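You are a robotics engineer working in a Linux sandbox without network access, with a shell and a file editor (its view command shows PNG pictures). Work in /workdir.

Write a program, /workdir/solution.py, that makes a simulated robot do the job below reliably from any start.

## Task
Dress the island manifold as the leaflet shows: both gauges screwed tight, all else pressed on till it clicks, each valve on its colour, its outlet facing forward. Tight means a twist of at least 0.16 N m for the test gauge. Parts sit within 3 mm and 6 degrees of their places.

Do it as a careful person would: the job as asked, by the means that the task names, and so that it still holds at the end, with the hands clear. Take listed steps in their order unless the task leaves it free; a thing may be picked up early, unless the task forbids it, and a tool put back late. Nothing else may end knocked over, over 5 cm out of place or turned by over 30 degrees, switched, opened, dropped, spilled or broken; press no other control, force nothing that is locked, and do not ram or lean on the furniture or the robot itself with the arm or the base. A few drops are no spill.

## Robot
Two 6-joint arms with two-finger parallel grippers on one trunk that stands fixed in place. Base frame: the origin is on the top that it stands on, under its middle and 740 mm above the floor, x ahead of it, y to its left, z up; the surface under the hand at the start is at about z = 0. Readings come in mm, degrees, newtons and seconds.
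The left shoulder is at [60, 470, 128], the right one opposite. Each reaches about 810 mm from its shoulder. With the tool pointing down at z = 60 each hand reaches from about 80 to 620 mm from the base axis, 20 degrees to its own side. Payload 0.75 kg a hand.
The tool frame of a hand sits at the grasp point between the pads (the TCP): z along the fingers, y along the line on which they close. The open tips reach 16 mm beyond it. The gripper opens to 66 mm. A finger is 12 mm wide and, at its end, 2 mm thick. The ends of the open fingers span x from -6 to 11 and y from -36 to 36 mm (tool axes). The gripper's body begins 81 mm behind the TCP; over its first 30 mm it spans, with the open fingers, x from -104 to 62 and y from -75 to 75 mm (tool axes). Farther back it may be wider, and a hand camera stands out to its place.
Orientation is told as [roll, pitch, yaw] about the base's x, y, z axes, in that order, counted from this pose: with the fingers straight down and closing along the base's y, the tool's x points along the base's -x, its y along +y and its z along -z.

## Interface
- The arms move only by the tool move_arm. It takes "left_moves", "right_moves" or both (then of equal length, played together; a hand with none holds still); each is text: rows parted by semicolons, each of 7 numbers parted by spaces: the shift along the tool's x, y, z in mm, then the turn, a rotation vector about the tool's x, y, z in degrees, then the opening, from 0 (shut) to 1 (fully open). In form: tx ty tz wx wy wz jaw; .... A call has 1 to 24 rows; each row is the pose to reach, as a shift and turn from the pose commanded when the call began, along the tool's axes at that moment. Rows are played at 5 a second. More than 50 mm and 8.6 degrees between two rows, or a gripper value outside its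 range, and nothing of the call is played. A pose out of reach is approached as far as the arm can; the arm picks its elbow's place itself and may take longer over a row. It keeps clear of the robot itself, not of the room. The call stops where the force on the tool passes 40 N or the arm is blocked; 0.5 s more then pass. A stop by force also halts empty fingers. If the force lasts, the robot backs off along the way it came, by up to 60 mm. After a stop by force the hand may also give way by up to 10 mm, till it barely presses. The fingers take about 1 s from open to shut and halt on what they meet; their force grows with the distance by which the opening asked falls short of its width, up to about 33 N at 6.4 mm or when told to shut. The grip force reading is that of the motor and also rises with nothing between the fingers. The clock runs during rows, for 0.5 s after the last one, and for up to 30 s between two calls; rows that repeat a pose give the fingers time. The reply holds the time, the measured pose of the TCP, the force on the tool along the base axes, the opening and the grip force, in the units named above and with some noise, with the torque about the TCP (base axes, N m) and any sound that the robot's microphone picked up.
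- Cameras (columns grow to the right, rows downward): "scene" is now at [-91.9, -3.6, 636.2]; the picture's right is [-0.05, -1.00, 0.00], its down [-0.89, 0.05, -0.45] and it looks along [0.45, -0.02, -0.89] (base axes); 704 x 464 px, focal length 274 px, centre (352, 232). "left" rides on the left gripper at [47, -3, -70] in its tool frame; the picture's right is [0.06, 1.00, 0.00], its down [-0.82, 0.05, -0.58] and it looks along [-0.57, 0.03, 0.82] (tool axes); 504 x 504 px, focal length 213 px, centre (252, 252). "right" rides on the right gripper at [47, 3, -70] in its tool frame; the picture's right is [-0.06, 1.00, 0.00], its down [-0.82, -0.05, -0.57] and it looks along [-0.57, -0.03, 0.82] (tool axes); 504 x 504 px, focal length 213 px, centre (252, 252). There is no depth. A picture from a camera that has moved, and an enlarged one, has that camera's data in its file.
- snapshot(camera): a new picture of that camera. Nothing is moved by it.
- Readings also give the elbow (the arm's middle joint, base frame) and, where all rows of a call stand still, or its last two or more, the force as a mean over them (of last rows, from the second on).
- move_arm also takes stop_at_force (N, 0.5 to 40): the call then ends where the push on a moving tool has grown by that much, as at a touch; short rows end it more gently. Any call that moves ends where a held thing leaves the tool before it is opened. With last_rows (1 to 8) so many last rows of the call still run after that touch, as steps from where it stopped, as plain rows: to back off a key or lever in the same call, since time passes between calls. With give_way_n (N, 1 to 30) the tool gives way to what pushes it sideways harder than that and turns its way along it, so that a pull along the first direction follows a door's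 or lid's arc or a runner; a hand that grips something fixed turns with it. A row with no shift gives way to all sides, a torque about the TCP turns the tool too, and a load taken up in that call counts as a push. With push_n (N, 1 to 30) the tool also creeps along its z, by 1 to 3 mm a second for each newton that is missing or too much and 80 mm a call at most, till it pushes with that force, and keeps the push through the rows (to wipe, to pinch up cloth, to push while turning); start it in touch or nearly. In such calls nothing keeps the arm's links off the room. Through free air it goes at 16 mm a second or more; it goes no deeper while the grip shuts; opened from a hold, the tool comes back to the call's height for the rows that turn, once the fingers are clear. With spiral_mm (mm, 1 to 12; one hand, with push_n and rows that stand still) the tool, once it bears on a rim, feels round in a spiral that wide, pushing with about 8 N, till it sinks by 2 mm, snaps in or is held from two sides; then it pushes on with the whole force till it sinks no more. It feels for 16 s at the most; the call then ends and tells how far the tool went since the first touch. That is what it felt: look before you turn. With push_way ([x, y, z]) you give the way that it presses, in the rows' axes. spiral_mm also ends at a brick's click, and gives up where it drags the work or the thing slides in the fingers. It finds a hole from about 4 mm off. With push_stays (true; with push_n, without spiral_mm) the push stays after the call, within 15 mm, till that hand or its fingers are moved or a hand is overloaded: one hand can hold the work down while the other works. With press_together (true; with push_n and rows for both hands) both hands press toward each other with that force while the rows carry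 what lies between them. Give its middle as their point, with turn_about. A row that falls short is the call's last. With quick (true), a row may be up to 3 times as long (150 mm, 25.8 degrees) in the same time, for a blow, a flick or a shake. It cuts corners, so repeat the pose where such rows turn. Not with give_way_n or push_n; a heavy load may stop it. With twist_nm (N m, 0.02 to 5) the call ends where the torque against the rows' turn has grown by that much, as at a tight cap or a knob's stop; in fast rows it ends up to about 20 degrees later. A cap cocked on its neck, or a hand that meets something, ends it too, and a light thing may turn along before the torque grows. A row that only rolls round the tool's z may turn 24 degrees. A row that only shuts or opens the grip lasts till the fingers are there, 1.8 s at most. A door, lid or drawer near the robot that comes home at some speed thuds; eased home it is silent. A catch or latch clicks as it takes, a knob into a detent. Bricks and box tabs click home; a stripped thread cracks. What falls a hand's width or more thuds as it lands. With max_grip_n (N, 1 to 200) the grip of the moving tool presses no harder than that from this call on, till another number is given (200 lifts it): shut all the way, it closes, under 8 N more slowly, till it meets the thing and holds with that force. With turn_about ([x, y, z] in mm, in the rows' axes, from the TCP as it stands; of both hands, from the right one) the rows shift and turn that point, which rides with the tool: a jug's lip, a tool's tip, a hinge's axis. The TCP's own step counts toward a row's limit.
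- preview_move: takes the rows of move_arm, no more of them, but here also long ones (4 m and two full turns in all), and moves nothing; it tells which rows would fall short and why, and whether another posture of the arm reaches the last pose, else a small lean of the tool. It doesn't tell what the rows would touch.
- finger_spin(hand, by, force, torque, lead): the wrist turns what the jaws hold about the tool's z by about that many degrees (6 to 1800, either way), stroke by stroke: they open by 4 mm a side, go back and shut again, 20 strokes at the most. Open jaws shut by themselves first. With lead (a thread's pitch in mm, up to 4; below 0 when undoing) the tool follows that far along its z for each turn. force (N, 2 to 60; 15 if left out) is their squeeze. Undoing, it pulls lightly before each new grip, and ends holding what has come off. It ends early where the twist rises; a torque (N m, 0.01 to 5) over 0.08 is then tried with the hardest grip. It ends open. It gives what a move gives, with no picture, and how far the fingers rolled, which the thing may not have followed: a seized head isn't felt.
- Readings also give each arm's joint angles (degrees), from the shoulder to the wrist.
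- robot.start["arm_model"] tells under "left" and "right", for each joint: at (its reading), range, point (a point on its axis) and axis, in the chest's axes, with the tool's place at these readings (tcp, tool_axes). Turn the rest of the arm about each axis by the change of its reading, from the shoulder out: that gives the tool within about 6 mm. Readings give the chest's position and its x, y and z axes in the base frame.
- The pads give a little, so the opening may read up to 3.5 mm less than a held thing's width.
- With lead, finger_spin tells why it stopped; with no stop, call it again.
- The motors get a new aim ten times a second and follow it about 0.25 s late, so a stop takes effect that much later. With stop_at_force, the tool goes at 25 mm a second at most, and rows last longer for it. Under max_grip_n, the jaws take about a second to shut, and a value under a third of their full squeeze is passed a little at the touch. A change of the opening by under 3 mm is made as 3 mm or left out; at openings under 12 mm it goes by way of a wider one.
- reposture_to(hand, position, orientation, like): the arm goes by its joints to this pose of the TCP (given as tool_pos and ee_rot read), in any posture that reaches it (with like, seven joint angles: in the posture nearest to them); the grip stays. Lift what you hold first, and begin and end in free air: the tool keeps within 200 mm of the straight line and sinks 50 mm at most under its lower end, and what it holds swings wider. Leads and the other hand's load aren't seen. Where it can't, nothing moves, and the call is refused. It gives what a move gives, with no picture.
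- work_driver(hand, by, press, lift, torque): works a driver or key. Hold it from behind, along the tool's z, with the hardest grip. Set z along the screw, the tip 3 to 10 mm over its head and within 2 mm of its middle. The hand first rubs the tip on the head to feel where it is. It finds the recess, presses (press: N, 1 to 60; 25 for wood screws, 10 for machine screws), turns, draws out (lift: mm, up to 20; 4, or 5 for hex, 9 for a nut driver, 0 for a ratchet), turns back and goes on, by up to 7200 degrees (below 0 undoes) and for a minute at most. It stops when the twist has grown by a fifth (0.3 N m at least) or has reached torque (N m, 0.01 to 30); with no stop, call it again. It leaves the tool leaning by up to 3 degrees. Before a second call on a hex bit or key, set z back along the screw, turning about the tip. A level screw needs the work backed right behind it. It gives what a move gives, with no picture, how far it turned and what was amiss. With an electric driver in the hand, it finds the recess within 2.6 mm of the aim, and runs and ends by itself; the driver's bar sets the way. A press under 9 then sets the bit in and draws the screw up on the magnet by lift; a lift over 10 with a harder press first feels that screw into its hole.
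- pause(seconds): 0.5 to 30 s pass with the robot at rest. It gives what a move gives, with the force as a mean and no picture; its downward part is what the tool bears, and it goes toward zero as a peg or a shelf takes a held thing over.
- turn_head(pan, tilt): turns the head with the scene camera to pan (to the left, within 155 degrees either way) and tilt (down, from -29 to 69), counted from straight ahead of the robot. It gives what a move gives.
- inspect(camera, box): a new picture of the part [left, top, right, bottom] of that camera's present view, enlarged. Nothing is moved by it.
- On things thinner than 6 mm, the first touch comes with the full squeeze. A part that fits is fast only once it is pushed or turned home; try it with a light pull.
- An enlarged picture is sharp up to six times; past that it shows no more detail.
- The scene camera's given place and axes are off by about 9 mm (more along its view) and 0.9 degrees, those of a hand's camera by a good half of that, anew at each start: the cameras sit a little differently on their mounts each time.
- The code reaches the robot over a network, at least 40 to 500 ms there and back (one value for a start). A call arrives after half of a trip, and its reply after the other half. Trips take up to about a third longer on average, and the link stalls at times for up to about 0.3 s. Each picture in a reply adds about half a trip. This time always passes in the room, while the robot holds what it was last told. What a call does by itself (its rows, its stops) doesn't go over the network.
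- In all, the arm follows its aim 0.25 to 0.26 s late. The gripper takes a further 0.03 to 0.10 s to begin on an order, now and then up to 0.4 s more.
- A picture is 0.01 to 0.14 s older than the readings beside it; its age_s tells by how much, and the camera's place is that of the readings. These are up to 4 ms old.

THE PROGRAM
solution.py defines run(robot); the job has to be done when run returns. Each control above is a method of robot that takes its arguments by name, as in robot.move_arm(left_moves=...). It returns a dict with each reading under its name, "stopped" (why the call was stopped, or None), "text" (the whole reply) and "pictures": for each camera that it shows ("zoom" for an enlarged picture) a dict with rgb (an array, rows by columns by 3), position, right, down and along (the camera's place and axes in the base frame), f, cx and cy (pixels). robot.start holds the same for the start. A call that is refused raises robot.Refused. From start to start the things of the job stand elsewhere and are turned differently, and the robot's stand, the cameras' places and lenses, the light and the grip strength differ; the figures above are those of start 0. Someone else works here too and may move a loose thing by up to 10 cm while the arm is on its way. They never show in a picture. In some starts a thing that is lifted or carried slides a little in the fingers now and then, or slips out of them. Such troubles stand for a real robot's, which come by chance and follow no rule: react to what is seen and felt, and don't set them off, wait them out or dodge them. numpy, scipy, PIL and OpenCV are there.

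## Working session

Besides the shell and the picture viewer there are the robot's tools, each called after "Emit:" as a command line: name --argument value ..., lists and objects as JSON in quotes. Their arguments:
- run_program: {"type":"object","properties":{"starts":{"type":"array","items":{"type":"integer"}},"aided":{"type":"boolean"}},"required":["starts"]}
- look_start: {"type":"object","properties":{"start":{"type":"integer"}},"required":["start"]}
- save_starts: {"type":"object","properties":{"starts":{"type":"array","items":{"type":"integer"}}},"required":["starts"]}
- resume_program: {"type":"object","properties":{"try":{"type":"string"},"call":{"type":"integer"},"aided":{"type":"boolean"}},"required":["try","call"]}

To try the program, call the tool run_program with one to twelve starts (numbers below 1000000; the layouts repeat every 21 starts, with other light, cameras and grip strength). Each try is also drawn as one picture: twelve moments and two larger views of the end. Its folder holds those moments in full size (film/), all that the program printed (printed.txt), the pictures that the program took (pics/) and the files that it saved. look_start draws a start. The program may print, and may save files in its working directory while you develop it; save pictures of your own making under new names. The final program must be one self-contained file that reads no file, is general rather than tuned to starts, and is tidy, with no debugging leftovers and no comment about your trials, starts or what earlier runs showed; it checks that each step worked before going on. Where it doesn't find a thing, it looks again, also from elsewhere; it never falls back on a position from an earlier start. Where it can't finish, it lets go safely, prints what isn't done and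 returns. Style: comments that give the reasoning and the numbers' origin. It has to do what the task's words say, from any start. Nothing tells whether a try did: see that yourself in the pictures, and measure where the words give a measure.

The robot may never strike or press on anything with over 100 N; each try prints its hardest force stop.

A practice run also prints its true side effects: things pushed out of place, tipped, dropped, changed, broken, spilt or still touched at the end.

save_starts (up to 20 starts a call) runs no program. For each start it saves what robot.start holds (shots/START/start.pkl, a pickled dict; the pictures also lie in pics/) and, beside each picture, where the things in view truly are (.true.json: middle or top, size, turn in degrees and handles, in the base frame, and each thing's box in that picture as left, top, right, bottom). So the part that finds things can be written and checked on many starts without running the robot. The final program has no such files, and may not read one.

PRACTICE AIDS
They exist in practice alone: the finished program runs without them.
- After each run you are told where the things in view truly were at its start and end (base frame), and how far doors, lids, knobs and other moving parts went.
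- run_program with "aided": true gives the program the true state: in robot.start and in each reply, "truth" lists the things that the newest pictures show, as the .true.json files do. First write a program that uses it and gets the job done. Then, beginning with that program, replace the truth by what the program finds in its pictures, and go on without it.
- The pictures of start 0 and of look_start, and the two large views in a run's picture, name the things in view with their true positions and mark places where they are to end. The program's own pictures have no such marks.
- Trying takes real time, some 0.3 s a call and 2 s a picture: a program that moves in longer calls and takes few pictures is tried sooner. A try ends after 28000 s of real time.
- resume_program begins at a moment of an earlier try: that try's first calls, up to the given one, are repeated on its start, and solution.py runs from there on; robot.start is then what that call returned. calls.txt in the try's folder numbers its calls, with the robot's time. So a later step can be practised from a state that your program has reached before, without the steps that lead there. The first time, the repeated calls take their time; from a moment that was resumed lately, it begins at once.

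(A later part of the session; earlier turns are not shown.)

```bash
cd /workdir/src; cat c_things.py d_see.py
```

```text
# --------------------------------------------------------------------------------------------------
# The things of the job. All sizes are measured from close pictures.
# A part's frame: the origin is in its mouth, z runs along its axis, x along a valve's outlet.
# The manifold's frame: the origin is under the board's middle, x points away from the outlets' side.
# --------------------------------------------------------------------------------------------------

FRONT, BACK, TUBE_Z, BOARD_TOP = -42, 42, 45.7, 18
ELBOW_Y, NIPPLE_Y, STUB_Y = 150, 90, (25, -35, -95, -155)
ELBOW_TOP, NIPPLE_TOP, STUB_TOP = 89.6, 78.8, 87.4


def manifold_shape():
    shape = Shape(3).box(SAME, (-89, 89), (-200, 200), (0, BOARD_TOP), BOARD)
    for label in ((124.8, 174.9), (-115.1, 15)):
        shape.box(SAME, (-86.7, -69.5), label, (BOARD_TOP, BOARD_TOP + 0.2), WHITE)
    for x, ring, sleeves in ((FRONT, BLUE, (None, BLUE, GREEN, WHITE)), (BACK, RED, (None, RED, YELLOW, None))):
        tube = shift(x, 0, TUBE_Z) @ rot_x(-90)
        shape.turned(tube, (0, -182.4), COPPER, (15.2, -182.4), COPPER, (15.2, -173.3), COPPER, (13.9, -173.3), COPPER,
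                     (13.9, 134), BRASS, (16.2, 134), BRASS, (16.2, 175.3), BRASS, (0, 175.3))
        for y in (119.5, -125.2):                                   # clamps on their rails
            shape.box(shift(x, y), (-24, 24), (-8, 8), (BOARD_TOP, BOARD_TOP + 10), OTHER)
            shape.turned(tube, (13.9, y - 6.5), STEEL, (15.2, y - 6.5), STEEL, (15.2, y + 6.5), STEEL, (13.9, y + 6.5))
        shape.turned(shift(x, ELBOW_Y), (16, TUBE_Z), BRASS, (16, 61.7), BRASS, (17.1, 62.7), BRASS, (17.1, 86.7), BRASS,
                     (15, 86.7), ring, (15, ELBOW_TOP), ring, (11.3, ELBOW_TOP), ring, (0, 77.6))
        shape.hexagon(shift(x, NIPPLE_Y), 21.7, 55.7, 65.5, BRASS)
        shape.turned(shift(x, NIPPLE_Y), (7.8, 65.5), BRASS, (7.8, 77.3), BRASS, (4, NIPPLE_TOP), OTHER, (0, NIPPLE_TOP))
        for y, colour in zip(STUB_Y, sleeves):
            shape.turned(shift(x, y), (10.5, TUBE_Z), colour or COPPER, (10.5, 63.8), COPPER, (11.5, 63.8), COPPER, (11.5, 65.3),
                         COPPER, (7.6, 65.3), COPPER, (7.6, 86.6), COPPER, (6.8, STUB_TOP), COPPER, (6.05, STUB_TOP), BLACK,
                         (0, STUB_TOP))
            if colour:
                shape.turned(tube, (14.7, y - 16.4), colour, (14.7, y + 16.4))
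                shape.box(shift(x, y, TUBE_Z), (-15, -14.8), (-17, 17), (-5.5, 5.5), WHITE)
    return shape.done()


MANIFOLD = manifold_shape()
MANIFOLD_SOLIDS = [box_solid(SAME, (-89, 89), (-200, 200), (0, BOARD_TOP))] + [
    solid for x in (FRONT, BACK) for solid in (
        Solid(shift(x, 0, TUBE_Z) @ rot_x(-90), -183, 176, 16.2), Solid(shift(x, ELBOW_Y), TUBE_Z, ELBOW_TOP, 17.1),
        Solid(shift(x, NIPPLE_Y), TUBE_Z, NIPPLE_TOP, 11), *(Solid(shift(x, y), TUBE_Z, STUB_TOP, 9) for y in STUB_Y))]

# The leaflet leans on a stand; its frame is under the middle of the sheet's foot.
LEAFLET_SHEET = shift(z=3) @ rot_y(30)
LEAFLET = Shape(6).box(LEAFLET_SHEET, (0, 2), (-210, 210), (0, 302), WHITE).done()
LEAFLET_SOLIDS = [box_solid(LEAFLET_SHEET, (-3, 110), (-213, 213), (-3, 305))]

# The pipes stand in a wooden block; its frame is midway between them, y along their line.
PIPE_PITCH, PIPE_FOOT, BLOCK_TOP = 56, 6, 35
BLOCK = Shape(6).box(SAME, (-20, 20), (-50, 50), (0, BLOCK_TOP), BOARD).done()
BLOCK_SOLID = box_solid(SAME, (-21, 21), (-51, 51), (0, BLOCK_TOP + 1))


def push_fitting(collar, radius):
    """The profile that valves, arresters and the cap begin with: a socket and its release collar."""
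    return (0, 12), collar, (8.2, 1), collar, (radius, 0), collar, (radius, 4.4), BRASS, (13.5, 4.4)


def valve_shape(colour):
    outlet = shift(z=35.8) @ rot_y(90)
    return (Shape(1.2).turned(SAME, *push_fitting(colour, 12.6), BRASS, (13.5, 7.1), colour, (13.9, 7.1), colour, (13.9, 19.1),
                              BRASS, (13.5, 19.1), BRASS, (13.5, 20.2), BRASS, (11.2, 26), BRASS, (10, 26), BRASS, (10, 45.6))
            .hexagon(SAME, 20, 45.6, 51.8, BRASS).turned(SAME, (3.8, 51.8), STEEL, (3.8, 62.5), STEEL, (2.8, 63.7), STEEL, (0, 63.7))
            .turned(outlet, (6.2, 7), BRASS, (6.2, 18.1)).hexagon(outlet, 15.5, 18.1, 26.8, STEEL).done())


def turned_shape(spacing, *profile):
    return Shape(spacing).turned(SAME, *profile).done()


def lying(height, middle, tilt, roll=0):
    """The pose of a part that lies on its side along x, with the point middle of its axis at that height."""
    return shift(z=height) @ rot_y(tilt) @ rot_z(roll) @ shift(z=-middle)


class Kind:
    """A kind of part.

    marks: the materials by which it is spotted. body: (from, to, radius) of cylinders that enclose it.
    rests: the ways it can rest on the bench, the usual ones (so many as usual) first.
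    holds, fits: heights on its axis where the fingers may take it, to carry it and to fit it, best first."""

    def __init__(self, name, shape, marks, body, rests, usual, holds, fits, outlet=None):
        self.name, self.shape, self.marks, self.body = name, shape, marks, body
        self.rests, self.usual, self.holds, self.fits, self.outlet = rests, usual, holds, fits, outlet
        self.length, self.radius = body[-1][1], max(radius for _, _, radius in body)
        self.middle = shift(z=self.length / 2)
        self.solids = [Solid(SAME, *piece) for piece in body] + ([outlet] if outlet else [])
        self.balls = np.concatenate([solid.balls() for solid in self.solids])

    def radius_between(self, low, high):
        return max([radius for start, end, radius in self.body if start < high and end > low], default=0)


def valve(name, colour):
    # On its side it leans on its outlet, to the left or to the right.
    return Kind(f"{name} valve", valve_shape(colour), (colour, BRASS) if colour == YELLOW else (colour,), [(0, 21, 13.9), (21, 52, 11), (52, 63.7, 3.8)],
                [lying(12.4, 33, 93, 83), lying(12.4, 33, 93, -83), SAME, lying(12.4, 33, 93, 180)], 3, (12,), (20, 47),
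                Solid(shift(z=35.8) @ rot_y(90), 0, 26.8, 8.5))


def handwheel(name, colour):
    shape = turned_shape(1.2, (0, 6), OTHER, (3.5, 0), colour, (8, 0), colour, (8, 7.5), colour, (16.9, 7.5), colour, (16.9, 16.2),
                         colour, (14.8, 18.7), colour, (5.45, 18.7), STEEL, (5.45, 19), STEEL, (0, 19))
    return Kind(f"{name} handwheel", shape, (colour,), [(0, 7.5, 8), (7.5, 19, 16.9)],
                [SAME, shift(z=19) @ rot_x(180), lying(12, 10, 40), lying(16.9, 12, 90)], 1, (19, 12), (19,))


def pipe(name, colour):
    shape = turned_shape(2, (0, 0), OTHER, (8.5, 0), colour, (11.1, 0), colour, (11.1, 109.2), colour, (10.3, 110), colour,
                         (8.5, 110), OTHER, (0, 110))
    return Kind(f"{name} pipe", shape, (colour,), [(0, 110, 11.1)], [shift(z=PIPE_FOOT), lying(11.1, 55, 90)], 1, (82, 45), (82,))


GAUGE = Kind("gauge", turned_shape(
    1.8, (0, 8), OTHER, (7, 0), BRASS, (14.5, 0), BRASS, (14.5, 17), BRASS, (10, 17), BRASS, (10, 30.2), BLACK, (25.5, 30.2), BLACK,
    (25.5, 46.5), STEEL, (25.5, 50), STEEL, (23, 50), STEEL, (23, 47.5), WHITE, (2.3, 47.5), BLACK, (0, 47.5)),
    (WHITE, BRASS), [(0, 30, 14.5), (30, 50, 25.5)], [SAME, lying(20.4, 25, 70), shift(z=50) @ rot_x(180)], 1, (43, 12), (43,))
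ARRESTER = Kind("arrester", turned_shape(
    1.5, *push_fitting(WHITE, 13), BRASS, (13.5, 20.5), BRASS, (11.4, 27.5), BRASS, (12.2, 27.5), BRASS, (12.2, 32.3), BRASS,
    (11.4, 32.3), COPPER, (11.4, 48.3), WHITE, (11.4, 66.8), BLUE, (11.4, 71.5), WHITE, (11.4, 74.9), COPPER, (11.4, 86.1), COPPER,
    (8.6, 92), COPPER, (0, 93)),
    (WHITE, COPPER), [(0, 21, 13.5), (21, 93, 11.4)], [lying(12.5, 46.5, 92), SAME], 2, (41, 66, 12), (70,))
CAP = Kind("cap", turned_shape(1.2, *push_fitting(STEEL, 12.8), BRASS, (13.5, 21.6), BRASS, (11.2, 28), BRASS, (10.3, 31.6), BRASS,
                               (0, 31.6)),
           (BRASS,), [(0, 22, 13.5), (22, 31.6, 11.2)], [SAME, lying(13.5, 16, 90), shift(z=31.6) @ rot_x(180)], 1, (21, 12), (21,))
BLUE_PIPE, RED_PIPE = pipe("blue", BLUE), pipe("red", RED)
BLUE_WHEEL, RED_WHEEL = handwheel("blue", BLUE), handwheel("red", RED)


class Seat:
    """A place on the manifold. pose: the part's when it is home; depth: how far it travels from the rim to there."""

    def __init__(self, kind, x, y, home, rim, on=None):
        self.kind, self.pose, self.depth, self.on = kind, shift(x, y, home) @ rot_z(180), rim - home, on
        self.name = f"{'front' if x == FRONT else 'back'} {kind.name}" + (f" on the {on.kind.name}" if on else "")


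VALVE_SEATS = [Seat(valve(name, colour), x, STUB_Y[stub], 66, STUB_TOP) for name, colour, x, stub in (
    ("red", RED, BACK, 1), ("yellow", YELLOW, BACK, 2), ("blue", BLUE, FRONT, 1), ("green", GREEN, FRONT, 2), ("white", WHITE, FRONT, 3))]
# The leaflet's steps in their order. Within a step the back row goes first, so that no hand has to reach over a new part.
SEATS = [Seat(GAUGE, BACK, NIPPLE_Y, 66, NIPPLE_TOP), Seat(GAUGE, FRONT, NIPPLE_Y, 66, NIPPLE_TOP),
         Seat(RED_PIPE, BACK, ELBOW_Y, 66, ELBOW_TOP), Seat(BLUE_PIPE, FRONT, ELBOW_Y, 66, ELBOW_TOP),
         Seat(CAP, BACK, STUB_Y[3], 66, STUB_TOP), Seat(ARRESTER, BACK, STUB_Y[0], 66, STUB_TOP),
         Seat(ARRESTER, FRONT, STUB_Y[0], 66, STUB_TOP), *VALVE_SEATS,
         *(Seat(RED_WHEEL if seat.pose[0, 3] == BACK else BLUE_WHEEL, *seat.pose[:2, 3], 118.5, 129.7, seat) for seat in VALVE_SEATS)]
KINDS = list(dict.fromkeys(seat.kind for seat in SEATS))
# --------------------------------------------------------------------------------------------------
# Seeing: a picture's colours are read as materials, and shapes are fitted to it.
# --------------------------------------------------------------------------------------------------

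WOOD_TINT = np.array([1.0, 0.825, 0.635], np.float32)       # the bench top, measured against the leaflet's white
BIN_LOW, BIN_STEP, BIN_COUNT = np.array([0.05, 0.0, -2.6]), np.array([0.008, 0.008, 0.15]), np.array([96, 90, 26])


def colour_features(colour):
    """Share of red, share of blue and log brightness. The small floor calms the grain in dark pixels."""
    total = colour.sum(-1) + 0.09
    return np.stack([(colour[..., 0] + 0.03) / total, (colour[..., 2] + 0.03) / total, np.log(total / 2.55)], -1)


def colour_bins(colour):
    cell = np.clip(((colour_features(colour) - BIN_LOW) / BIN_STEP).astype(np.int32), 0, BIN_COUNT - 1)
    return (cell[..., 0] * BIN_COUNT[1] + cell[..., 1]) * BIN_COUNT[2] + cell[..., 2]


def likelihood_table():
    """Log likelihood of each colour bin under each material. WOOD and OTHER stand for any background."""
    centres = BIN_LOW + (np.indices(BIN_COUNT).reshape(3, -1).T + 0.5) * BIN_STEP
    density = np.zeros((OTHER + 1, len(centres)))
    for material, weight, mean, spread, (a, b, c) in COLOURS:
        covariance = np.outer(spread, spread) * [[1, a, b], [a, 1, c], [b, c, 1]]
        square = np.sum((centres - mean) @ inv(covariance) * (centres - mean), 1)
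        density[material] += weight * np.exp(-square / 2) / np.sqrt(np.linalg.det(2 * np.pi * covariance))
    clutter = density[:OTHER].mean(0)
    density[WOOD] = density[OTHER] = 0.8 * density[WOOD] + 0.1 * density[BOARD] + 0.05 * density[BLACK] + 0.05 * clutter
    return np.log(density + 0.15).astype(np.float32)


LIKELIHOOD = likelihood_table()
LIKELIEST = LIKELIHOOD.argmax(0)
EVIDENCE = np.clip(LIKELIHOOD - LIKELIHOOD[WOOD], -2, 2) / 2     # for a material against the background, -1 to 1


def camera_pose(picture):
    axes = np.array([picture["right"], picture["down"], picture["along"]], float).T
    return from_step([*picture["position"], *Rotation.from_matrix(axes).as_rotvec(degrees=True)])


class View:
    """A picture, where it was taken from, and the robot's own parts that may stand in it."""

    def __init__(self, picture, pose, wood_rgb, screens=()):
        self.pose, self.screens = pose, list(screens)
        self.focal, self.centre = picture["f"], np.array([picture["cx"], picture["cy"]]) - 0.5
        self.colour = cv2.GaussianBlur(picture["rgb"].astype(np.float32), (0, 0), 0.7) * (WOOD_TINT / np.float32(wood_rgb))
        self.size = np.array(self.colour.shape[1::-1])
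        self.bins = colour_bins(self.colour)
        self.uncover()

    @property
    def eye(self):
        return self.pose[:3, 3]

    def project(self, points):
        local = (points - self.eye) @ self.pose[:3, :3]
        return self.focal * local[..., :2] / np.maximum(local[..., 2:], 1e-3) + self.centre

    def rays(self, pixels):
        return unit(np.c_[(pixels - self.centre) / self.focal, np.ones(len(pixels))]) @ self.pose[:3, :3].T

    def holds(self, pixels, margin=0):
        return np.all((pixels >= margin) & (pixels <= self.size - 1 - margin), -1)

    def on_level(self, pixels, height):
        rays = self.rays(pixels)
        return self.eye + rays * (height - self.eye[2]) / np.minimum(rays[:, 2:], -1e-3)

    def cover(self, things, nearer=0):
        """Note, for every fourth pixel, how far away the things block the sight."""
        columns, rows = np.meshgrid(*(np.arange(2, size + 2, 4) for size in self.size))
        depth, _, _ = cast_all(things, self.eye, self.rays(np.c_[columns.ravel(), rows.ravel()] - 0.5))
        self.depth = np.minimum(self.depth, depth.reshape(rows.shape) - nearer)

    def uncover(self):
        self.depth = np.full((self.size[::-1] + 3) // 4, np.inf)

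    def per_mm(self, point):
        return self.focal / max((point - self.eye) @ self.pose[:3, 2], 20)


def placed(group, pose):
    return [(shape, pose @ local) for shape, local in group]


def expected_edges(things, view, others):
    """Where edges between two materials should show: points, picture normals and both materials."""
    points, ways = [], []
    for shape, pose in things:
        local, way = shape.contour(carry(inv(pose), view.eye))
        points.append(carry(pose, local))
        ways.append(way @ pose[:3, :3].T * shape.spacing)
    points, ways = np.concatenate(points), np.concatenate(ways)
    pixels = view.project(points)
    along = view.project(points + ways) - pixels
    # Samples closer than 3 px tell nothing new: thin them out evenly.
    keep = view.holds(pixels, 4) & (np.arange(len(points)) * 0.618034 % 1 < norm(along, axis=1) / 3)
    points, pixels, normals = points[keep], pixels[keep], unit(along[keep] @ [[0, 1], [-1, 0]])
    beside = pixels[:, None] + normals[:, None] * np.array([-2.2, -0.6, 0.6, 2.2])[:, None]
    hits = cast_all(things + others + view.screens, view.eye, view.rays(beside.reshape(-1, 2)))
    depth, material, owner = (values.reshape(-1, 4) for values in hits)
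    material[material == OTHER] = WOOD
    front = np.where(depth[:, 1] < depth[:, 2], 1, 2)[:, None]
    distance = norm(points - view.eye, axis=1)
    shows = ((np.abs(np.take_along_axis(depth, front, 1)[:, 0] - distance) < 2 + 6 * np.sqrt(distance / view.focal))
             & (np.take_along_axis(owner, front, 1)[:, 0] < len(things)) & (depth.min(1) > distance - 14)
             & (material[:, 0] == material[:, 1]) & (material[:, 2] == material[:, 3]) & (material[:, 1] != material[:, 2]))
    return points[shows], normals[shows], material[shows, 1:3]


def find_edges(view, pixels, normals, materials, reach):
    """Search up to reach px along each normal for a colour step between the two materials; NaN for none."""
    steps = np.arange(-reach - 3, reach + 4)
    line = pixels[:, None] + normals[:, None] * steps[:, None]
    aside = (normals @ [[0, 1.2], [-1.2, 0]])[:, None]
    colour = sum(cv2.remap(view.colour, np.float32(line + side * aside), None, cv2.INTER_LINEAR,
                           borderMode=cv2.BORDER_REPLICATE) for side in (-1, 0, 1)) / 3
    bins = colour_bins(colour)
    vote = np.clip(LIKELIHOOD[materials[:, :1], bins] - LIKELIHOOD[materials[:, 1:], bins], -2, 2) / 2
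    before = (vote[:, :-6] + vote[:, 1:-5]) / 2
    after = (vote[:, 5:-1] + vote[:, 6:]) / 2
    slope = norm(colour[:, 2:] - colour[:, :-2], axis=2)
    left, here, right = slope[:, 1:-3], slope[:, 2:-2], slope[:, 3:-1]
    score = before - after + here / (here.max(1, keepdims=True) + 0.02) - 0.7 * (steps[3:-3] / reach) ** 2
    score[(here < left) | (here < right) | (here < 0.04) | (before - after < 0.7)] = -np.inf
    rows, best = np.arange(len(pixels)), score.argmax(1)
    left, here, right = left[rows, best], here[rows, best], right[rows, best]
    offset = best - reach + 0.5 * (left - right) / np.minimum(left - 2 * here + right, -1e-6)
    return np.where(np.isfinite(score[rows, best]), offset, np.nan)


class Fit:
    """pose; share of the expected edges that were found in place; their number; the step's covariance."""

    def __init__(self, pose, share, count, covariance):
        self.pose, self.share, self.count, self.covariance = pose, share, count, covariance

    @property
    def doubt(self):
        return np.sqrt(np.diag(self.covariance))


def fit_edges(group, pose, views, others, frame, sigma, reaches, centre=None):
    """Move a rigid group of shapes from pose till its edges lie on those in the views.

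    The group is expected at centre (pose if left out), give or take sigma: three shifts along and three
    turns about the axes of frame. reaches are the search lengths of the rounds, in mm at the group."""
    centre = pose if centre is None else centre
    step = to_step(inv(frame) @ pose @ inv(centre) @ frame)
    prior = np.diag(1 / np.square(sigma, dtype=float))
    information, share, count = prior, 0.0, 0
    for reach_mm in reaches:
        found, expected = [], 0
        for view in views:
            points, normals, materials = expected_edges(placed(group, pose), view, others)
            if len(points) < 6:
                continue
            pixels = view.project(points)
            scale = view.focal / np.median(norm(points - view.eye, axis=1))
            reach = int(np.clip(np.ceil(reach_mm * scale), 2, 40))
            offset = find_edges(view, pixels, normals, materials, reach)
            hit = np.isfinite(offset)
            expected += len(points)
            # An edge is good to half a pixel, and the shapes to 0.12 mm.
            found.append((view, carry(inv(pose), points[hit]), normals[hit], np.sum(pixels * normals, 1)[hit] + offset[hit],
                          np.hypot(0.5, 0.12 * scale), reach))
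        if not expected:
            break
        for tighten in (2, 3, 5, 8):
            moved = frame @ from_step(step)
            information, pull, count = prior.copy(), -prior @ step, 0
            for view, local, normals, target, noise, reach in found:
                points = carry(pose, local)
                miss = target - np.sum(view.project(points) * normals, 1)
                seen = (points - view.eye) @ view.pose[:3, :3]
                slope = np.c_[normals, -np.sum(normals * seen[:, :2], 1) / seen[:, 2]] * view.focal / seen[:, 2:]
                slope = slope @ view.pose[:3, :3].T @ frame[:3, :3]
                jacobian = np.c_[slope, np.radians(np.cross((points - moved[:3, 3]) @ frame[:3, :3], slope))]
                width = max(reach / tighten, 1.3 * noise)
                # Neighbouring samples err alike: count about four as one.
                weight = 1 / (1 + (miss / width) ** 2) ** 2 / (4 * noise ** 2)
                information += jacobian.T @ (jacobian * weight[:, None])
                pull += jacobian.T @ (weight * miss)
                count += np.sum(np.abs(miss) < 2.5 * noise)
            step = step + np.linalg.solve(information, pull)
            pose = frame @ from_step(step) @ inv(frame) @ centre
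        share = count / expected
    return Fit(pose, share, count, np.linalg.inv(information))


def skin(shape, eye, rays_across):
    """Points spread evenly over the shape as seen from eye, their materials and the mm2 that each stands for."""
    way = unit(shape.middle - eye)
    across = unit(np.cross(way, np.eye(3)[np.abs(way).argmin()]))
    pitch = 2.2 * shape.radius / rays_across
    cells = grid(span(1.1 * shape.radius, pitch), span(1.1 * shape.radius, pitch))
    rays = unit(shape.middle + cells[:, :1] * across + cells[:, 1:] * np.cross(way, across) - eye)
    depth, material = shape.cast(eye, rays)
    keep = np.isfinite(depth) & (material != OTHER) & (material != BOARD)
    return eye + rays[keep] * depth[keep, None], material[keep], pitch ** 2


@functools.cache
def far_skin(shape, direction):
    return skin(shape, shape.middle + 500 * unit(np.array(direction)), 20)


def skin_in_view(shape, pose, view):
    """The same for a small thing, in the base frame; kept for directions some 14 degrees apart."""
    direction = unit(carry(inv(pose), view.eye) - shape.middle)
    points, materials, area = far_skin(shape, tuple(np.round(4 * direction)))
    return carry(pose, points), materials, area


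def evidence(view, points, materials):
    """For each point, how much its pixel speaks for its material (0 where it can't be seen), and whether it can."""
    pixels = view.project(points)
    column, row = np.moveaxis(np.clip(pixels + 0.5, 0, view.size - 1).astype(int), -1, 0)
    shows = view.holds(pixels) & (norm(points - view.eye, axis=-1) < view.depth[row // 4, column // 4] + 3)
    return EVIDENCE[materials, view.bins[row, column]] * shows, shows
```

```bash
cd /workdir/src; cat e_body.py f_arm.py g_world.py
```

```text
# --------------------------------------------------------------------------------------------------
# The robot's body: kinematics, and the room that it takes up.
# --------------------------------------------------------------------------------------------------

# Six joints with a ball wrist. The link lengths are those of robot.start["arm_model"].
SHOULDERS = {"left": (60, 470, 128), "right": (60, -470, 128)}
UPPER_ARM, FOREARM, HAND = (60, 0, 300), 300, 200
FULL_GAP = 66
# The range that plans may use: inside the joints' own, short of a straight elbow (11) and a straight wrist (0).
JOINT_LOW, JOINT_HIGH = np.array([-150, -70, 30, -110, 14, -168]), np.array([150, 66, 168, 110, 120, 168])


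def arm_links(shoulder, joints):
    """The frames of upper arm, forearm and tool."""
    q = np.moveaxis(joints, -1, 0)
    upper = shoulder @ rot_z(q[0]) @ rot_y(q[1])
    fore = upper @ shift(*UPPER_ARM) @ rot_y(q[2] - 90)
    return upper, fore, fore @ shift(FOREARM) @ rot_x(q[3]) @ rot_y(q[4]) @ rot_x(q[5]) @ rot_y(90) @ shift(z=HAND)


def arm_joints(shoulder, tool):
    """The joint angles for a tool pose, elbow up and wrist bent down; NaN out of reach."""
    wrist = inv(shoulder) @ tool @ shift(z=-HAND) @ rot_y(-90)
    x, y, z = np.moveaxis(wrist[..., :3, 3], -1, 0)
    upper, crook, far = norm(UPPER_ARM), bearing(UPPER_ARM[2], UPPER_ARM[0]), norm(wrist[..., :3, 3], axis=-1)
    with np.errstate(invalid="ignore"):
        at_shoulder = np.degrees(np.arccos((upper ** 2 + far ** 2 - FOREARM ** 2) / (2 * upper * far)))
        at_elbow = np.degrees(np.arccos((upper ** 2 + FOREARM ** 2 - far ** 2) / (2 * upper * FOREARM)))
    swing, lean, bend = bearing(x, y), 90 - crook - at_shoulder - bearing(np.hypot(x, y), z), 180 + crook - at_elbow
    rest = rot_y(90 - lean - bend) @ rot_z(-swing) @ wrist
    return np.stack([swing, lean, bend, bearing(-rest[..., 2, 0], rest[..., 1, 0]), angle_between(rest[..., :3, 0], X),
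                     bearing(rest[..., 0, 2], rest[..., 0, 1])], -1)


def joint_room(joints):
    """How far the nearest joint is inside its range; below 0 outside of it or out of reach."""
    room = np.minimum(joints - JOINT_LOW, JOINT_HIGH - joints)
    # Rolled inward, the second camera would meet the forearm 20 degrees before the wrist's stop.
    fold = JOINT_HIGH[4] - joints[..., 4] + 20 * np.minimum(np.cos(np.radians(joints[..., 5])), 0)
    return np.nan_to_num(np.minimum(room.min(-1), fold), nan=-90)


# The gripper in tool axes, measured from pictures. A finger: z, x from, x to, thickness.
FINGER = np.array([(-56, -28, 28, 26), (-12, -8, 17, 12), (16, -1, 7, 2)])
# Its boxes, each x, y and z from and to: rail, hand camera, motor, second camera, its arm, wrist.
GRIPPER_BOXES = [((-36, 38), (-76, 76), (-97, -74)), ((38, 62), (-12, 12), (-92, -68)),
                 ((-44, 14), (-30, 30), (-135, -97)), ((-112, -60), (-26, 26), (-135, -96)),
                 ((-60, -40), (-15, 15), (-135, -115)), ((-30, 30), (-30, 30), (-235, -135))]


def finger_shape(side):
    shape = Shape(10)
    for (z0, *back), (z1, *front) in zip(FINGER, FINGER[1:]):
        low, high = (rectangle((x0, x1), sorted((0, side * thick))) for x0, x1, thick in (back, front))
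        shape.prism(SAME, low, z0, z1, OTHER, high)
    return shape.box(SAME, (-26, 26), sorted((0, side * 33)), (-76, -56), OTHER).done()         # its slide


def boxes_shape(*boxes):
    shape = Shape(20)
    for box in boxes:
        shape.box(SAME, *box, OTHER)
    return shape.done()


FINGER_SHAPES = {side: finger_shape(side) for side in (-1, 1)}
LINK_BOXES = ([((-32, 32), (-50, 50), (0, 330)), ((0, 90), (-50, 50), (270, 330))], [((0, 330), (-45, 45), (-35, 35))], GRIPPER_BOXES)
LINK_SHAPES = [boxes_shape(*boxes) for boxes in LINK_BOXES]
# What stands still on the bench: each arm's plate, turret and motor box, and the camera's mast on its foot.
MAST = shift(z=60) @ rot_y(-15)
STAND_SOLIDS = [Solid(shift(z=-100), 0, 100, 2000), Solid(SAME, 0, 65, 47), Solid(SAME, 65, 140, 38), Solid(MAST, 0, 600, 20)] + [
    solid for x, y, _ in SHOULDERS.values() for solid in (
        Solid(shift(x, y), 0, 22, 104), Solid(shift(x, y), 0, 175, 68), box_solid(shift(x, y), (-200, 0), (-55, 55), (0, 70)))]
STAND = Shape(20).turned(SAME, (48, 0), OTHER, (48, 65), OTHER, (38, 65), OTHER, (38, 140)).turned(MAST, (18, 0), OTHER, (18, 480))
for x, y, _ in SHOULDERS.values():
    STAND.turned(shift(x, y), (104, 0), OTHER, (104, 22), OTHER, (68, 22), OTHER, (68, 175), OTHER, (0, 175))
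STAND.done()


def box_balls(box, pitch):
    """Balls (x, y, z, radius) that fill a box out to its edges."""
    radius = min(high - low for low, high in box) / 2
    middles = grid(*[np.linspace(low + radius, high - radius, int(np.ceil((high - low - 2 * radius) / pitch)) + 1)
                     for low, high in box])
    return np.c_[middles, np.full(len(middles), 1.3 * radius)]


# The arm's links and the gripper's body keep 6 mm more distance than the fingers, whose place is known best.
SPARE = [0, 0, 0, 6]
FOREARM_BALLS = np.array([(x, 0, 0, 42) for x in range(0, 301, 60)]) + SPARE
GRIPPER_BALLS = np.concatenate([box_balls(box, 30) for box in GRIPPER_BOXES]) + SPARE
FINGER_POINTS = np.array([(x, y, z, 0) for z in (16, 11, 5, -3, -12, -23, -34, -45, -56, -66)
                          for x in np.linspace(*(np.interp(z, FINGER[:, 0], FINGER[:, i]) for i in (1, 2)), 3)
                          for y in (0, np.interp(z, FINGER[:, 0], FINGER[:, 3]) + 7 * (z < -50))])


def gripper_balls(gap):
    finger = FINGER_POINTS + (0, gap / 2, 0, 0)
    return np.r_[finger, finger * (1, -1, 1, 1), GRIPPER_BALLS]


def carry_balls(pose, balls):
    middles = carry(pose, balls[:, :3])
    return np.concatenate([middles, np.broadcast_to(balls[:, 3:], middles.shape[:-1] + (1,))], -1)


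def finger_things(tool, gap):
    return [(shape, tool @ shift(y=side * gap / 2)) for side, shape in FINGER_SHAPES.items()]


def gripper_solids(tool, gap):
    """The gripper as an obstacle to the other hand; each finger is a stair of boxes."""
    solids = [box_solid(tool, *box) for box in GRIPPER_BOXES]
    for back, front in itertools.pairwise((-76, -40, -26, -12, 2, 16)):
        x0, x1, thick = (np.interp(back, FINGER[:, 0], FINGER[:, i]) for i in (1, 2, 3))
        solids += [box_solid(tool, (x0, x1), side * (gap / 2 + np.array([0, thick])), (back, front)) for side in (-1, 1)]
    return solids
# --------------------------------------------------------------------------------------------------
# An arm. It is steered in true poses: its readings and commands are off by the joints' offsets, which
# are measured on the manifold, and its commands also have to make up for sag and friction.
# --------------------------------------------------------------------------------------------------

# All four are measured from the difference between commanded and read joint angles.
SAG_PER_M = np.array([0, 1.6, 1.8, 6, 2, 0])                # degrees per metre of the hand's lever
ELBOW_SAG_PER_M = 1.8                                       # the same, for the elbow's lever about the shoulder
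FRICTION = np.array([0.1, 0.55, 0.47, 0.1, 0.25, 0.15])     # degrees by which a moving joint trails
STIFFNESS = np.array([5, 6.5, 6.5, 1.5, 1.35, 1])           # N m per degree
CAMERA_AT = {"left": (47.25, -2.8, -69.9), "right": (47.25, 2.8, -69.9)}
ROW_MM, ROW_DEGREES, ROWS = 45, 8, 24                       # just inside the limits of move_arm


def levers(shoulder, joints, link, point):
    """The shift of a link's point for each joint's turn, in metres per radian."""
    nudged = joints[..., None, :] + 0.01 * np.r_[np.zeros((1, 6)), np.eye(6)]
    places = (arm_links(shoulder, nudged)[link] @ shift(*point))[..., :3, 3]
    return (places[..., 1:, :] - places[..., :1, :]) / np.radians(10)


def row_text(steps, jaw):
    return ";".join(" ".join(f"{value:.3f}" for value in (*step, jaw)) for step in steps)


class Arm:
    def __init__(self, robot, name):
        self.robot, self.name, self.shoulder = robot, name, shift(*SHOULDERS[name])
        self.side = np.sign(SHOULDERS[name][1])
        self.offsets, self.trim, self.jaw = np.zeros(6), np.zeros(6), 1.0
        self.note(robot.start)
        self.command, self.synced = self.read, False
        camera = camera_pose(robot.start["pictures"][name])
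        self.given_mount = inv(self.read) @ camera
        self.given_mount[:3, 3] = CAMERA_AT[name]
        self.mount = self.given_mount
        # The readings of the tool's place and of its camera's place differ by a fixed fraction of a mm.
        self.bias = shift(*(self.read @ self.given_mount - camera)[:3, 3])

    def note(self, reply):
        roll, pitch, yaw = reply[f"{self.name}_ee_rot"]
        self.read = shift(*reply[f"{self.name}_tool_pos"]) @ rot_z(yaw) @ rot_y(pitch) @ rot_x(roll) @ rot_y(180)
        self.gap = reply[f"{self.name}_finger_gap"]
        self.force, self.torque = np.array(reply[f"{self.name}_force"]), np.array(reply[f"{self.name}_wrist_torque"])
        self.stopped, self.snapped = reply.get("stopped"), "snap" in reply.get("text", "")

    def joints_at(self, tool):
        return arm_joints(self.shoulder, tool)

    def tool_at(self, joints):
        return arm_links(self.shoulder, joints)[2]

    @property
    def joints(self):
        return self.joints_at(self.read) + self.offsets

    @property
    def tool(self):
        return self.tool_at(self.joints)

    def read_joints(self, picture):
        return self.joints_at(self.bias @ camera_pose(picture) @ inv(self.given_mount))

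    def aim(self, joints):
        """The joint angles to command so that the arm comes to the given ones."""
        sag = (SAG_PER_M * levers(self.shoulder, joints, 2, (0, 0, -100))[..., 2]
               + ELBOW_SAG_PER_M * levers(self.shoulder, joints, 0, UPPER_ARM)[..., 2])
        return joints - self.offsets + sag + self.trim

    def send(self, poses, **options):
        """Play commanded poses as rows. False if the robot stopped them."""
        for first in range(0, len(poses), ROWS):
            rows = poses[first:first + ROWS]
            reply = self.robot.move_arm(**{f"{self.name}_moves": row_text(to_step(inv(self.command) @ rows), self.jaw)}, **options)
            self.note(reply)
            self.command = rows[-1]
            if self.stopped or "out of reach" in reply["text"]:
                self.command, self.synced, self.stopped = self.read, False, self.stopped or "out of reach"
                return False
        return True

    def sync(self):
        """After a stop the robot's command is near its reading, but not known exactly: set it, in free air."""
        if not self.synced:
            goal = self.tool_at(self.aim(self.joints))
            angles = Rotation.from_matrix((goal @ rot_y(180))[:3, :3]).as_euler("xyz", degrees=True)
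            swing, lean, bend, twist, pitch, roll = self.joints_at(goal).tolist()
            like = [-self.side * swing, lean, 0, bend, -self.side * twist, pitch, -self.side * roll]
            self.note(self.robot.reposture_to(hand=self.name, position=goal[:3, 3].tolist(), orientation=angles.tolist(), like=like))
            self.command, self.synced = goal, True

    def rows_along(self, aims, step):
        """Rows that lead from the present command through the aims, straight in joint angles."""
        corners = np.r_[[self.joints_at(self.command)], aims]
        fine = np.concatenate([corners[:1]] + [np.linspace(a, b, 13)[1:] for a, b in zip(corners, corners[1:])])
        poses = self.tool_at(fine)
        hops = to_step(inv(poses[:-1]) @ poses[1:])
        effort = np.r_[0, np.cumsum(np.maximum(norm(hops[:, :3], axis=1) / step, norm(hops[:, 3:], axis=1) / ROW_DEGREES) + 1e-6)]
        stops = np.linspace(0, effort[-1], int(effort[-1]) + 2)[1:]
        return self.tool_at(np.stack([np.interp(stops, effort, angles) for angles in fine.T], -1))

    def follow(self, path, step=ROW_MM, way=None, **options):
        """Go through true joint angles. Each joint is aimed ahead by its friction, in its last direction or in way."""
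        path = np.atleast_2d(path)
        if joint_room(path).min() < -5:
            raise Trouble("a pose is out of reach")
        if way is None:
            way = np.clip(np.diff(np.r_[[self.joints], path], axis=0) / FRICTION, -1, 1)
        rows = self.rows_along(self.aim(path) + FRICTION * way, step)
        return self.send(np.r_[rows, rows[-1:]], **options)

    def line(self, goal, start=None):
        """Joint angles along the straight line to a true pose."""
        start = self.tool if start is None else start
        step = to_step(inv(start) @ goal)
        count = int(max(norm(step[:3]) / 20, norm(step[3:]) / 5)) + 1
        return self.joints_at(start @ from_step(np.arange(1, count + 1)[:, None] / count * step))

    def slide(self, goal, step=15):
        if not self.follow(self.line(goal), step):
            raise Trouble(f"the {self.name} arm was stopped: {self.stopped}")

    def heading(self, goal, direction):
        """The sense in which each joint turns as the tool passes goal in that direction."""
        return np.where(self.joints_at(goal) > self.joints_at(shift(*(-10 * direction)) @ goal), 1.0, -1.0)

    def settle(self, goal, direction, tolerance, point=SAME):
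        """Bring the tool's point to its place at goal, ready to go on in direction without a sideways lurch.

        A joint sticks within its friction, so each try backs all joints off and comes in anew from the same side."""
        joints, way = self.joints_at(goal), self.heading(goal, direction)
        if joint_room(joints) < -5:
            raise Trouble("a pose is out of reach")
        for _ in range(5):
            back, there = self.aim(joints) + np.array([-(FRICTION + 0.25), FRICTION]) * way
            rows = self.rows_along([back], 20)
            if not self.send(np.r_[rows, rows[-1:], self.tool_at(np.array([(back + there) / 2, there, there]))]):
                raise Trouble(f"the {self.name} arm was stopped: {self.stopped}")
            miss = to_step(inv(goal @ point) @ self.tool @ point)
            if norm(miss[:3]) < tolerance and norm(miss[3:]) < 0.7:
                break
            self.trim = np.clip(self.trim + joints - self.joints, -2.5, 2.5)

    def set_jaw(self, gap, **options):
        self.jaw = float(np.clip(gap / FULL_GAP, 0, 1))
        self.send(np.array([self.command] * 2), **options)
# --------------------------------------------------------------------------------------------------
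# The world: what is known to be where, pictures of it, and ways through it.
# --------------------------------------------------------------------------------------------------

TRAVEL_ROOM = 16                                            # mm kept from everything on the way
MM_PER_DEGREE = np.array([10, 10, 8, 3.5, 3.5, 2])          # the most that a joint's turn moves the hand


def pointing_down(x, y, z, yaw=0.0):
    """A tool pose with the fingers straight down; at yaw 0 its camera looks along the base's x."""
    return shift(x, y, z) @ rot_z(yaw) @ rot_y(180)


class Part:
    """A loose or fitted part. While a hand holds it, grip is its pose in that hand's tool frame."""

    def __init__(self, kind, pose):
        self.kind, self.pose = kind, pose
        self.seat = self.hand = self.grip = None
        self.failed = []                                    # tool poses with which taking it went wrong

    @property
    def place(self):
        return (self.pose @ self.kind.middle)[:3, 3]


class World:
    def __init__(self, robot):
        self.robot = robot
        self.arms = [Arm(robot, name) for name in SHOULDERS]
        self.manifold = self.leaflet = self.block = None
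        self.parts, self.wood, self.scene_fix = [], {}, SAME

    def other(self, arm):
        return self.arms[arm is self.arms[0]]

    def load(self, arm):
        return next((part for part in self.parts if part.hand is arm), None)

    def things(self, *without):
        """Shapes and poses of all that is known to stand on the bench."""
        fixed = zip((MANIFOLD, LEAFLET, BLOCK), (self.manifold, self.leaflet, self.block))
        loose = [(part.kind.shape, part.pose) for part in self.parts if not part.hand and part not in without]
        return [thing for thing in fixed if thing[1] is not None] + loose

    def solids(self, *without):
        fixed = zip((MANIFOLD_SOLIDS, LEAFLET_SOLIDS, [BLOCK_SOLID]), (self.manifold, self.leaflet, self.block))
        loose = [(part.kind.solids, part.pose) for part in self.parts if not part.hand and part not in without]
        return STAND_SOLIDS + [solid.moved(pose) for solids, pose in [*fixed, *loose] if pose is not None for solid in solids]

    def arm_solids(self, arm):
        upper, fore, tool = arm_links(arm.shoulder, arm.joints)
        solids = [box_solid(link, *box) for link, boxes in zip((upper, fore), LINK_BOXES) for box in boxes]
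        load = self.load(arm)
        return solids + gripper_solids(tool, arm.gap) + ([solid.moved(tool @ load.grip) for solid in load.kind.solids] if load else [])

    # Pictures

    def screens(self, looking=None):
        things = [(STAND, SAME)]
        for arm in self.arms:
            if arm is not looking:
                links = arm_links(arm.shoulder, arm.joints)
                things += [*zip(LINK_SHAPES, links), *finger_things(links[2], arm.gap)]
        return things

    def view(self, camera, picture, pose, screens):
        if camera not in self.wood:
            # The bench top is each camera's grey card: it fills most of the first picture.
            plain = View(picture, pose, np.ones(3))
            pixels = plain.project(grid(range(120, 560, 10), range(-560, 570, 10), [0]))
            column, row = pixels[plain.holds(pixels)].astype(int).T
            self.wood[camera] = np.median(picture["rgb"][row, column], 0)
        return View(picture, pose, self.wood[camera], screens)

    def look(self, arm):
        """The view from a hand; its joints and tool are those at the moment of the picture."""
        picture = self.robot.snapshot(camera=arm.name)["pictures"][arm.name]
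        read = arm.read_joints(picture)
        tool = arm.tool_at(read + arm.offsets)
        view = self.view(arm.name, picture, tool @ arm.mount, self.screens(arm) + finger_things(tool, arm.gap))
        view.arm, view.read, view.tool = arm, read, tool
        return view

    def look_scene(self, point=None, half=(0, 0)):
        """The view from the head, whole or enlarged to so many mm to each side of a point and above and below it."""
        if point is None:
            picture = self.robot.snapshot(camera="scene")["pictures"]["scene"]
        else:
            whole = self.overview
            reach = np.minimum(np.multiply(half, whole.per_mm(point)), whole.size / 2 - 1)
            middle = np.clip(whole.project(point), reach, whole.size - reach)
            box = np.r_[middle - reach, middle + reach].astype(int).tolist()
            picture = self.robot.inspect(camera="scene", box=box)["pictures"]["zoom"]
        view = self.view("scene", picture, self.scene_fix @ camera_pose(picture), self.screens())
        if point is None:
            self.overview = view
        return view

    # Ways

    def room(self, arm, joints, solids, gap, extra=np.zeros((0, 4))):
        """The clearance of forearm and hand, with extra balls in the tool frame, at each set of joint angles."""
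        room, reached = np.full(len(joints), -99.0), joint_room(joints) > -5
        _, fore, tool = arm_links(arm.shoulder, joints[reached])
        balls = np.concatenate([carry_balls(fore, FOREARM_BALLS), carry_balls(tool, np.r_[gripper_balls(gap), extra])], 1)
        room[reached] = clearance(balls, solids)
        return room

    def route(self, arm, goal):
        """The shortest free way to goal that is straight in joint angles, with up to two corners; None if there is none."""
        start, load = arm.joints, self.load(arm)
        solids = self.solids() + self.arm_solids(self.other(arm))
        gap, extra = (arm.gap, carry_balls(load.grip, load.kind.balls)) if load else (arm.jaw * FULL_GAP, np.zeros((0, 4)))
        ends = np.array([start, goal])
        end_room, end_places = self.room(arm, ends, solids, gap, extra), arm.tool_at(ends)[:, :3, 3]
        # Corners: the ends lifted, and points between them with the arm leant back, which lifts the hand and draws it in.
        lifted = arm.joints_at(shift(z=[[40], [90], [150]]) @ arm.tool_at(ends)).reshape(-1, 6)
        leant = [start + share * (goal - start) + (0, -lean, fold * lean, 0, (1 - fold) * lean / 2, 0)
                 for share in (0, 0.5, 1) for lean in (8, 18, 32) for fold in (0, 0.9)]
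        corners = np.r_[lifted, leant, [self.parking(arm)]]
        nodes = np.r_[ends, corners[self.room(arm, corners, solids, gap, extra) > TRAVEL_ROOM]]
        length = norm((nodes[:, None] - nodes) * MM_PER_DEGREE, axis=2)

        @functools.cache
        def free(a, b):
            joints = np.linspace(nodes[a], nodes[b], int(length[a, b] / 15) + 2)
            away = norm(arm.tool_at(joints)[:, None, :3, 3] - end_places, axis=2)
            # An end may be closer to things than the way should be; then the room has to grow from there.
            needed = np.minimum(TRAVEL_ROOM, np.min(end_room - 2 + 0.15 * away, 1))
            return np.all(self.room(arm, joints, solids, gap, extra) >= needed)

        ways = [(0, *via, 1) for count in range(3) for via in itertools.permutations(range(2, len(nodes)), count)]
        for way in sorted(ways, key=lambda way: sum(length[leg] + 40 for leg in itertools.pairwise(way))):
            if all(free(*leg) for leg in itertools.pairwise(way)):
                return nodes[list(way[1:])]
        return None

    def travel(self, arm, goal):
        """Take the arm to these joint angles, if need be after getting the other arm out of the way."""
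        if joint_room(goal) < -5:
            raise Trouble("a pose is out of reach")
        other = self.other(arm)
        if not self.parked(other) and not self.load(other):
            if self.room(arm, goal[None], self.arm_solids(other), FULL_GAP)[0] < 30 or self.route(arm, goal) is None:
                if not self.parked(arm, goal):
                    self.park(other)
        corners = self.route(arm, goal)
        if corners is None:
            raise Trouble(f"the {arm.name} arm finds no free way")
        arm.sync()
        for corner in corners:                              # a call each: the arm trails its rows and would cut the corners
            if not arm.follow(corner):
                raise Trouble(f"the {arm.name} arm was stopped: {arm.stopped}")

    def parking(self, arm):
        """Beside the bench's working area and above all on it, out of the head's sight of it."""
        return arm.joints_at(pointing_down(270, 500 * arm.side, 280))

    def parked(self, arm, joints=None):
        return np.abs((arm.joints if joints is None else joints) - self.parking(arm)).max() < 8

    def park(self, arm):
        if not self.parked(arm):
            self.travel(arm, self.parking(arm))
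```

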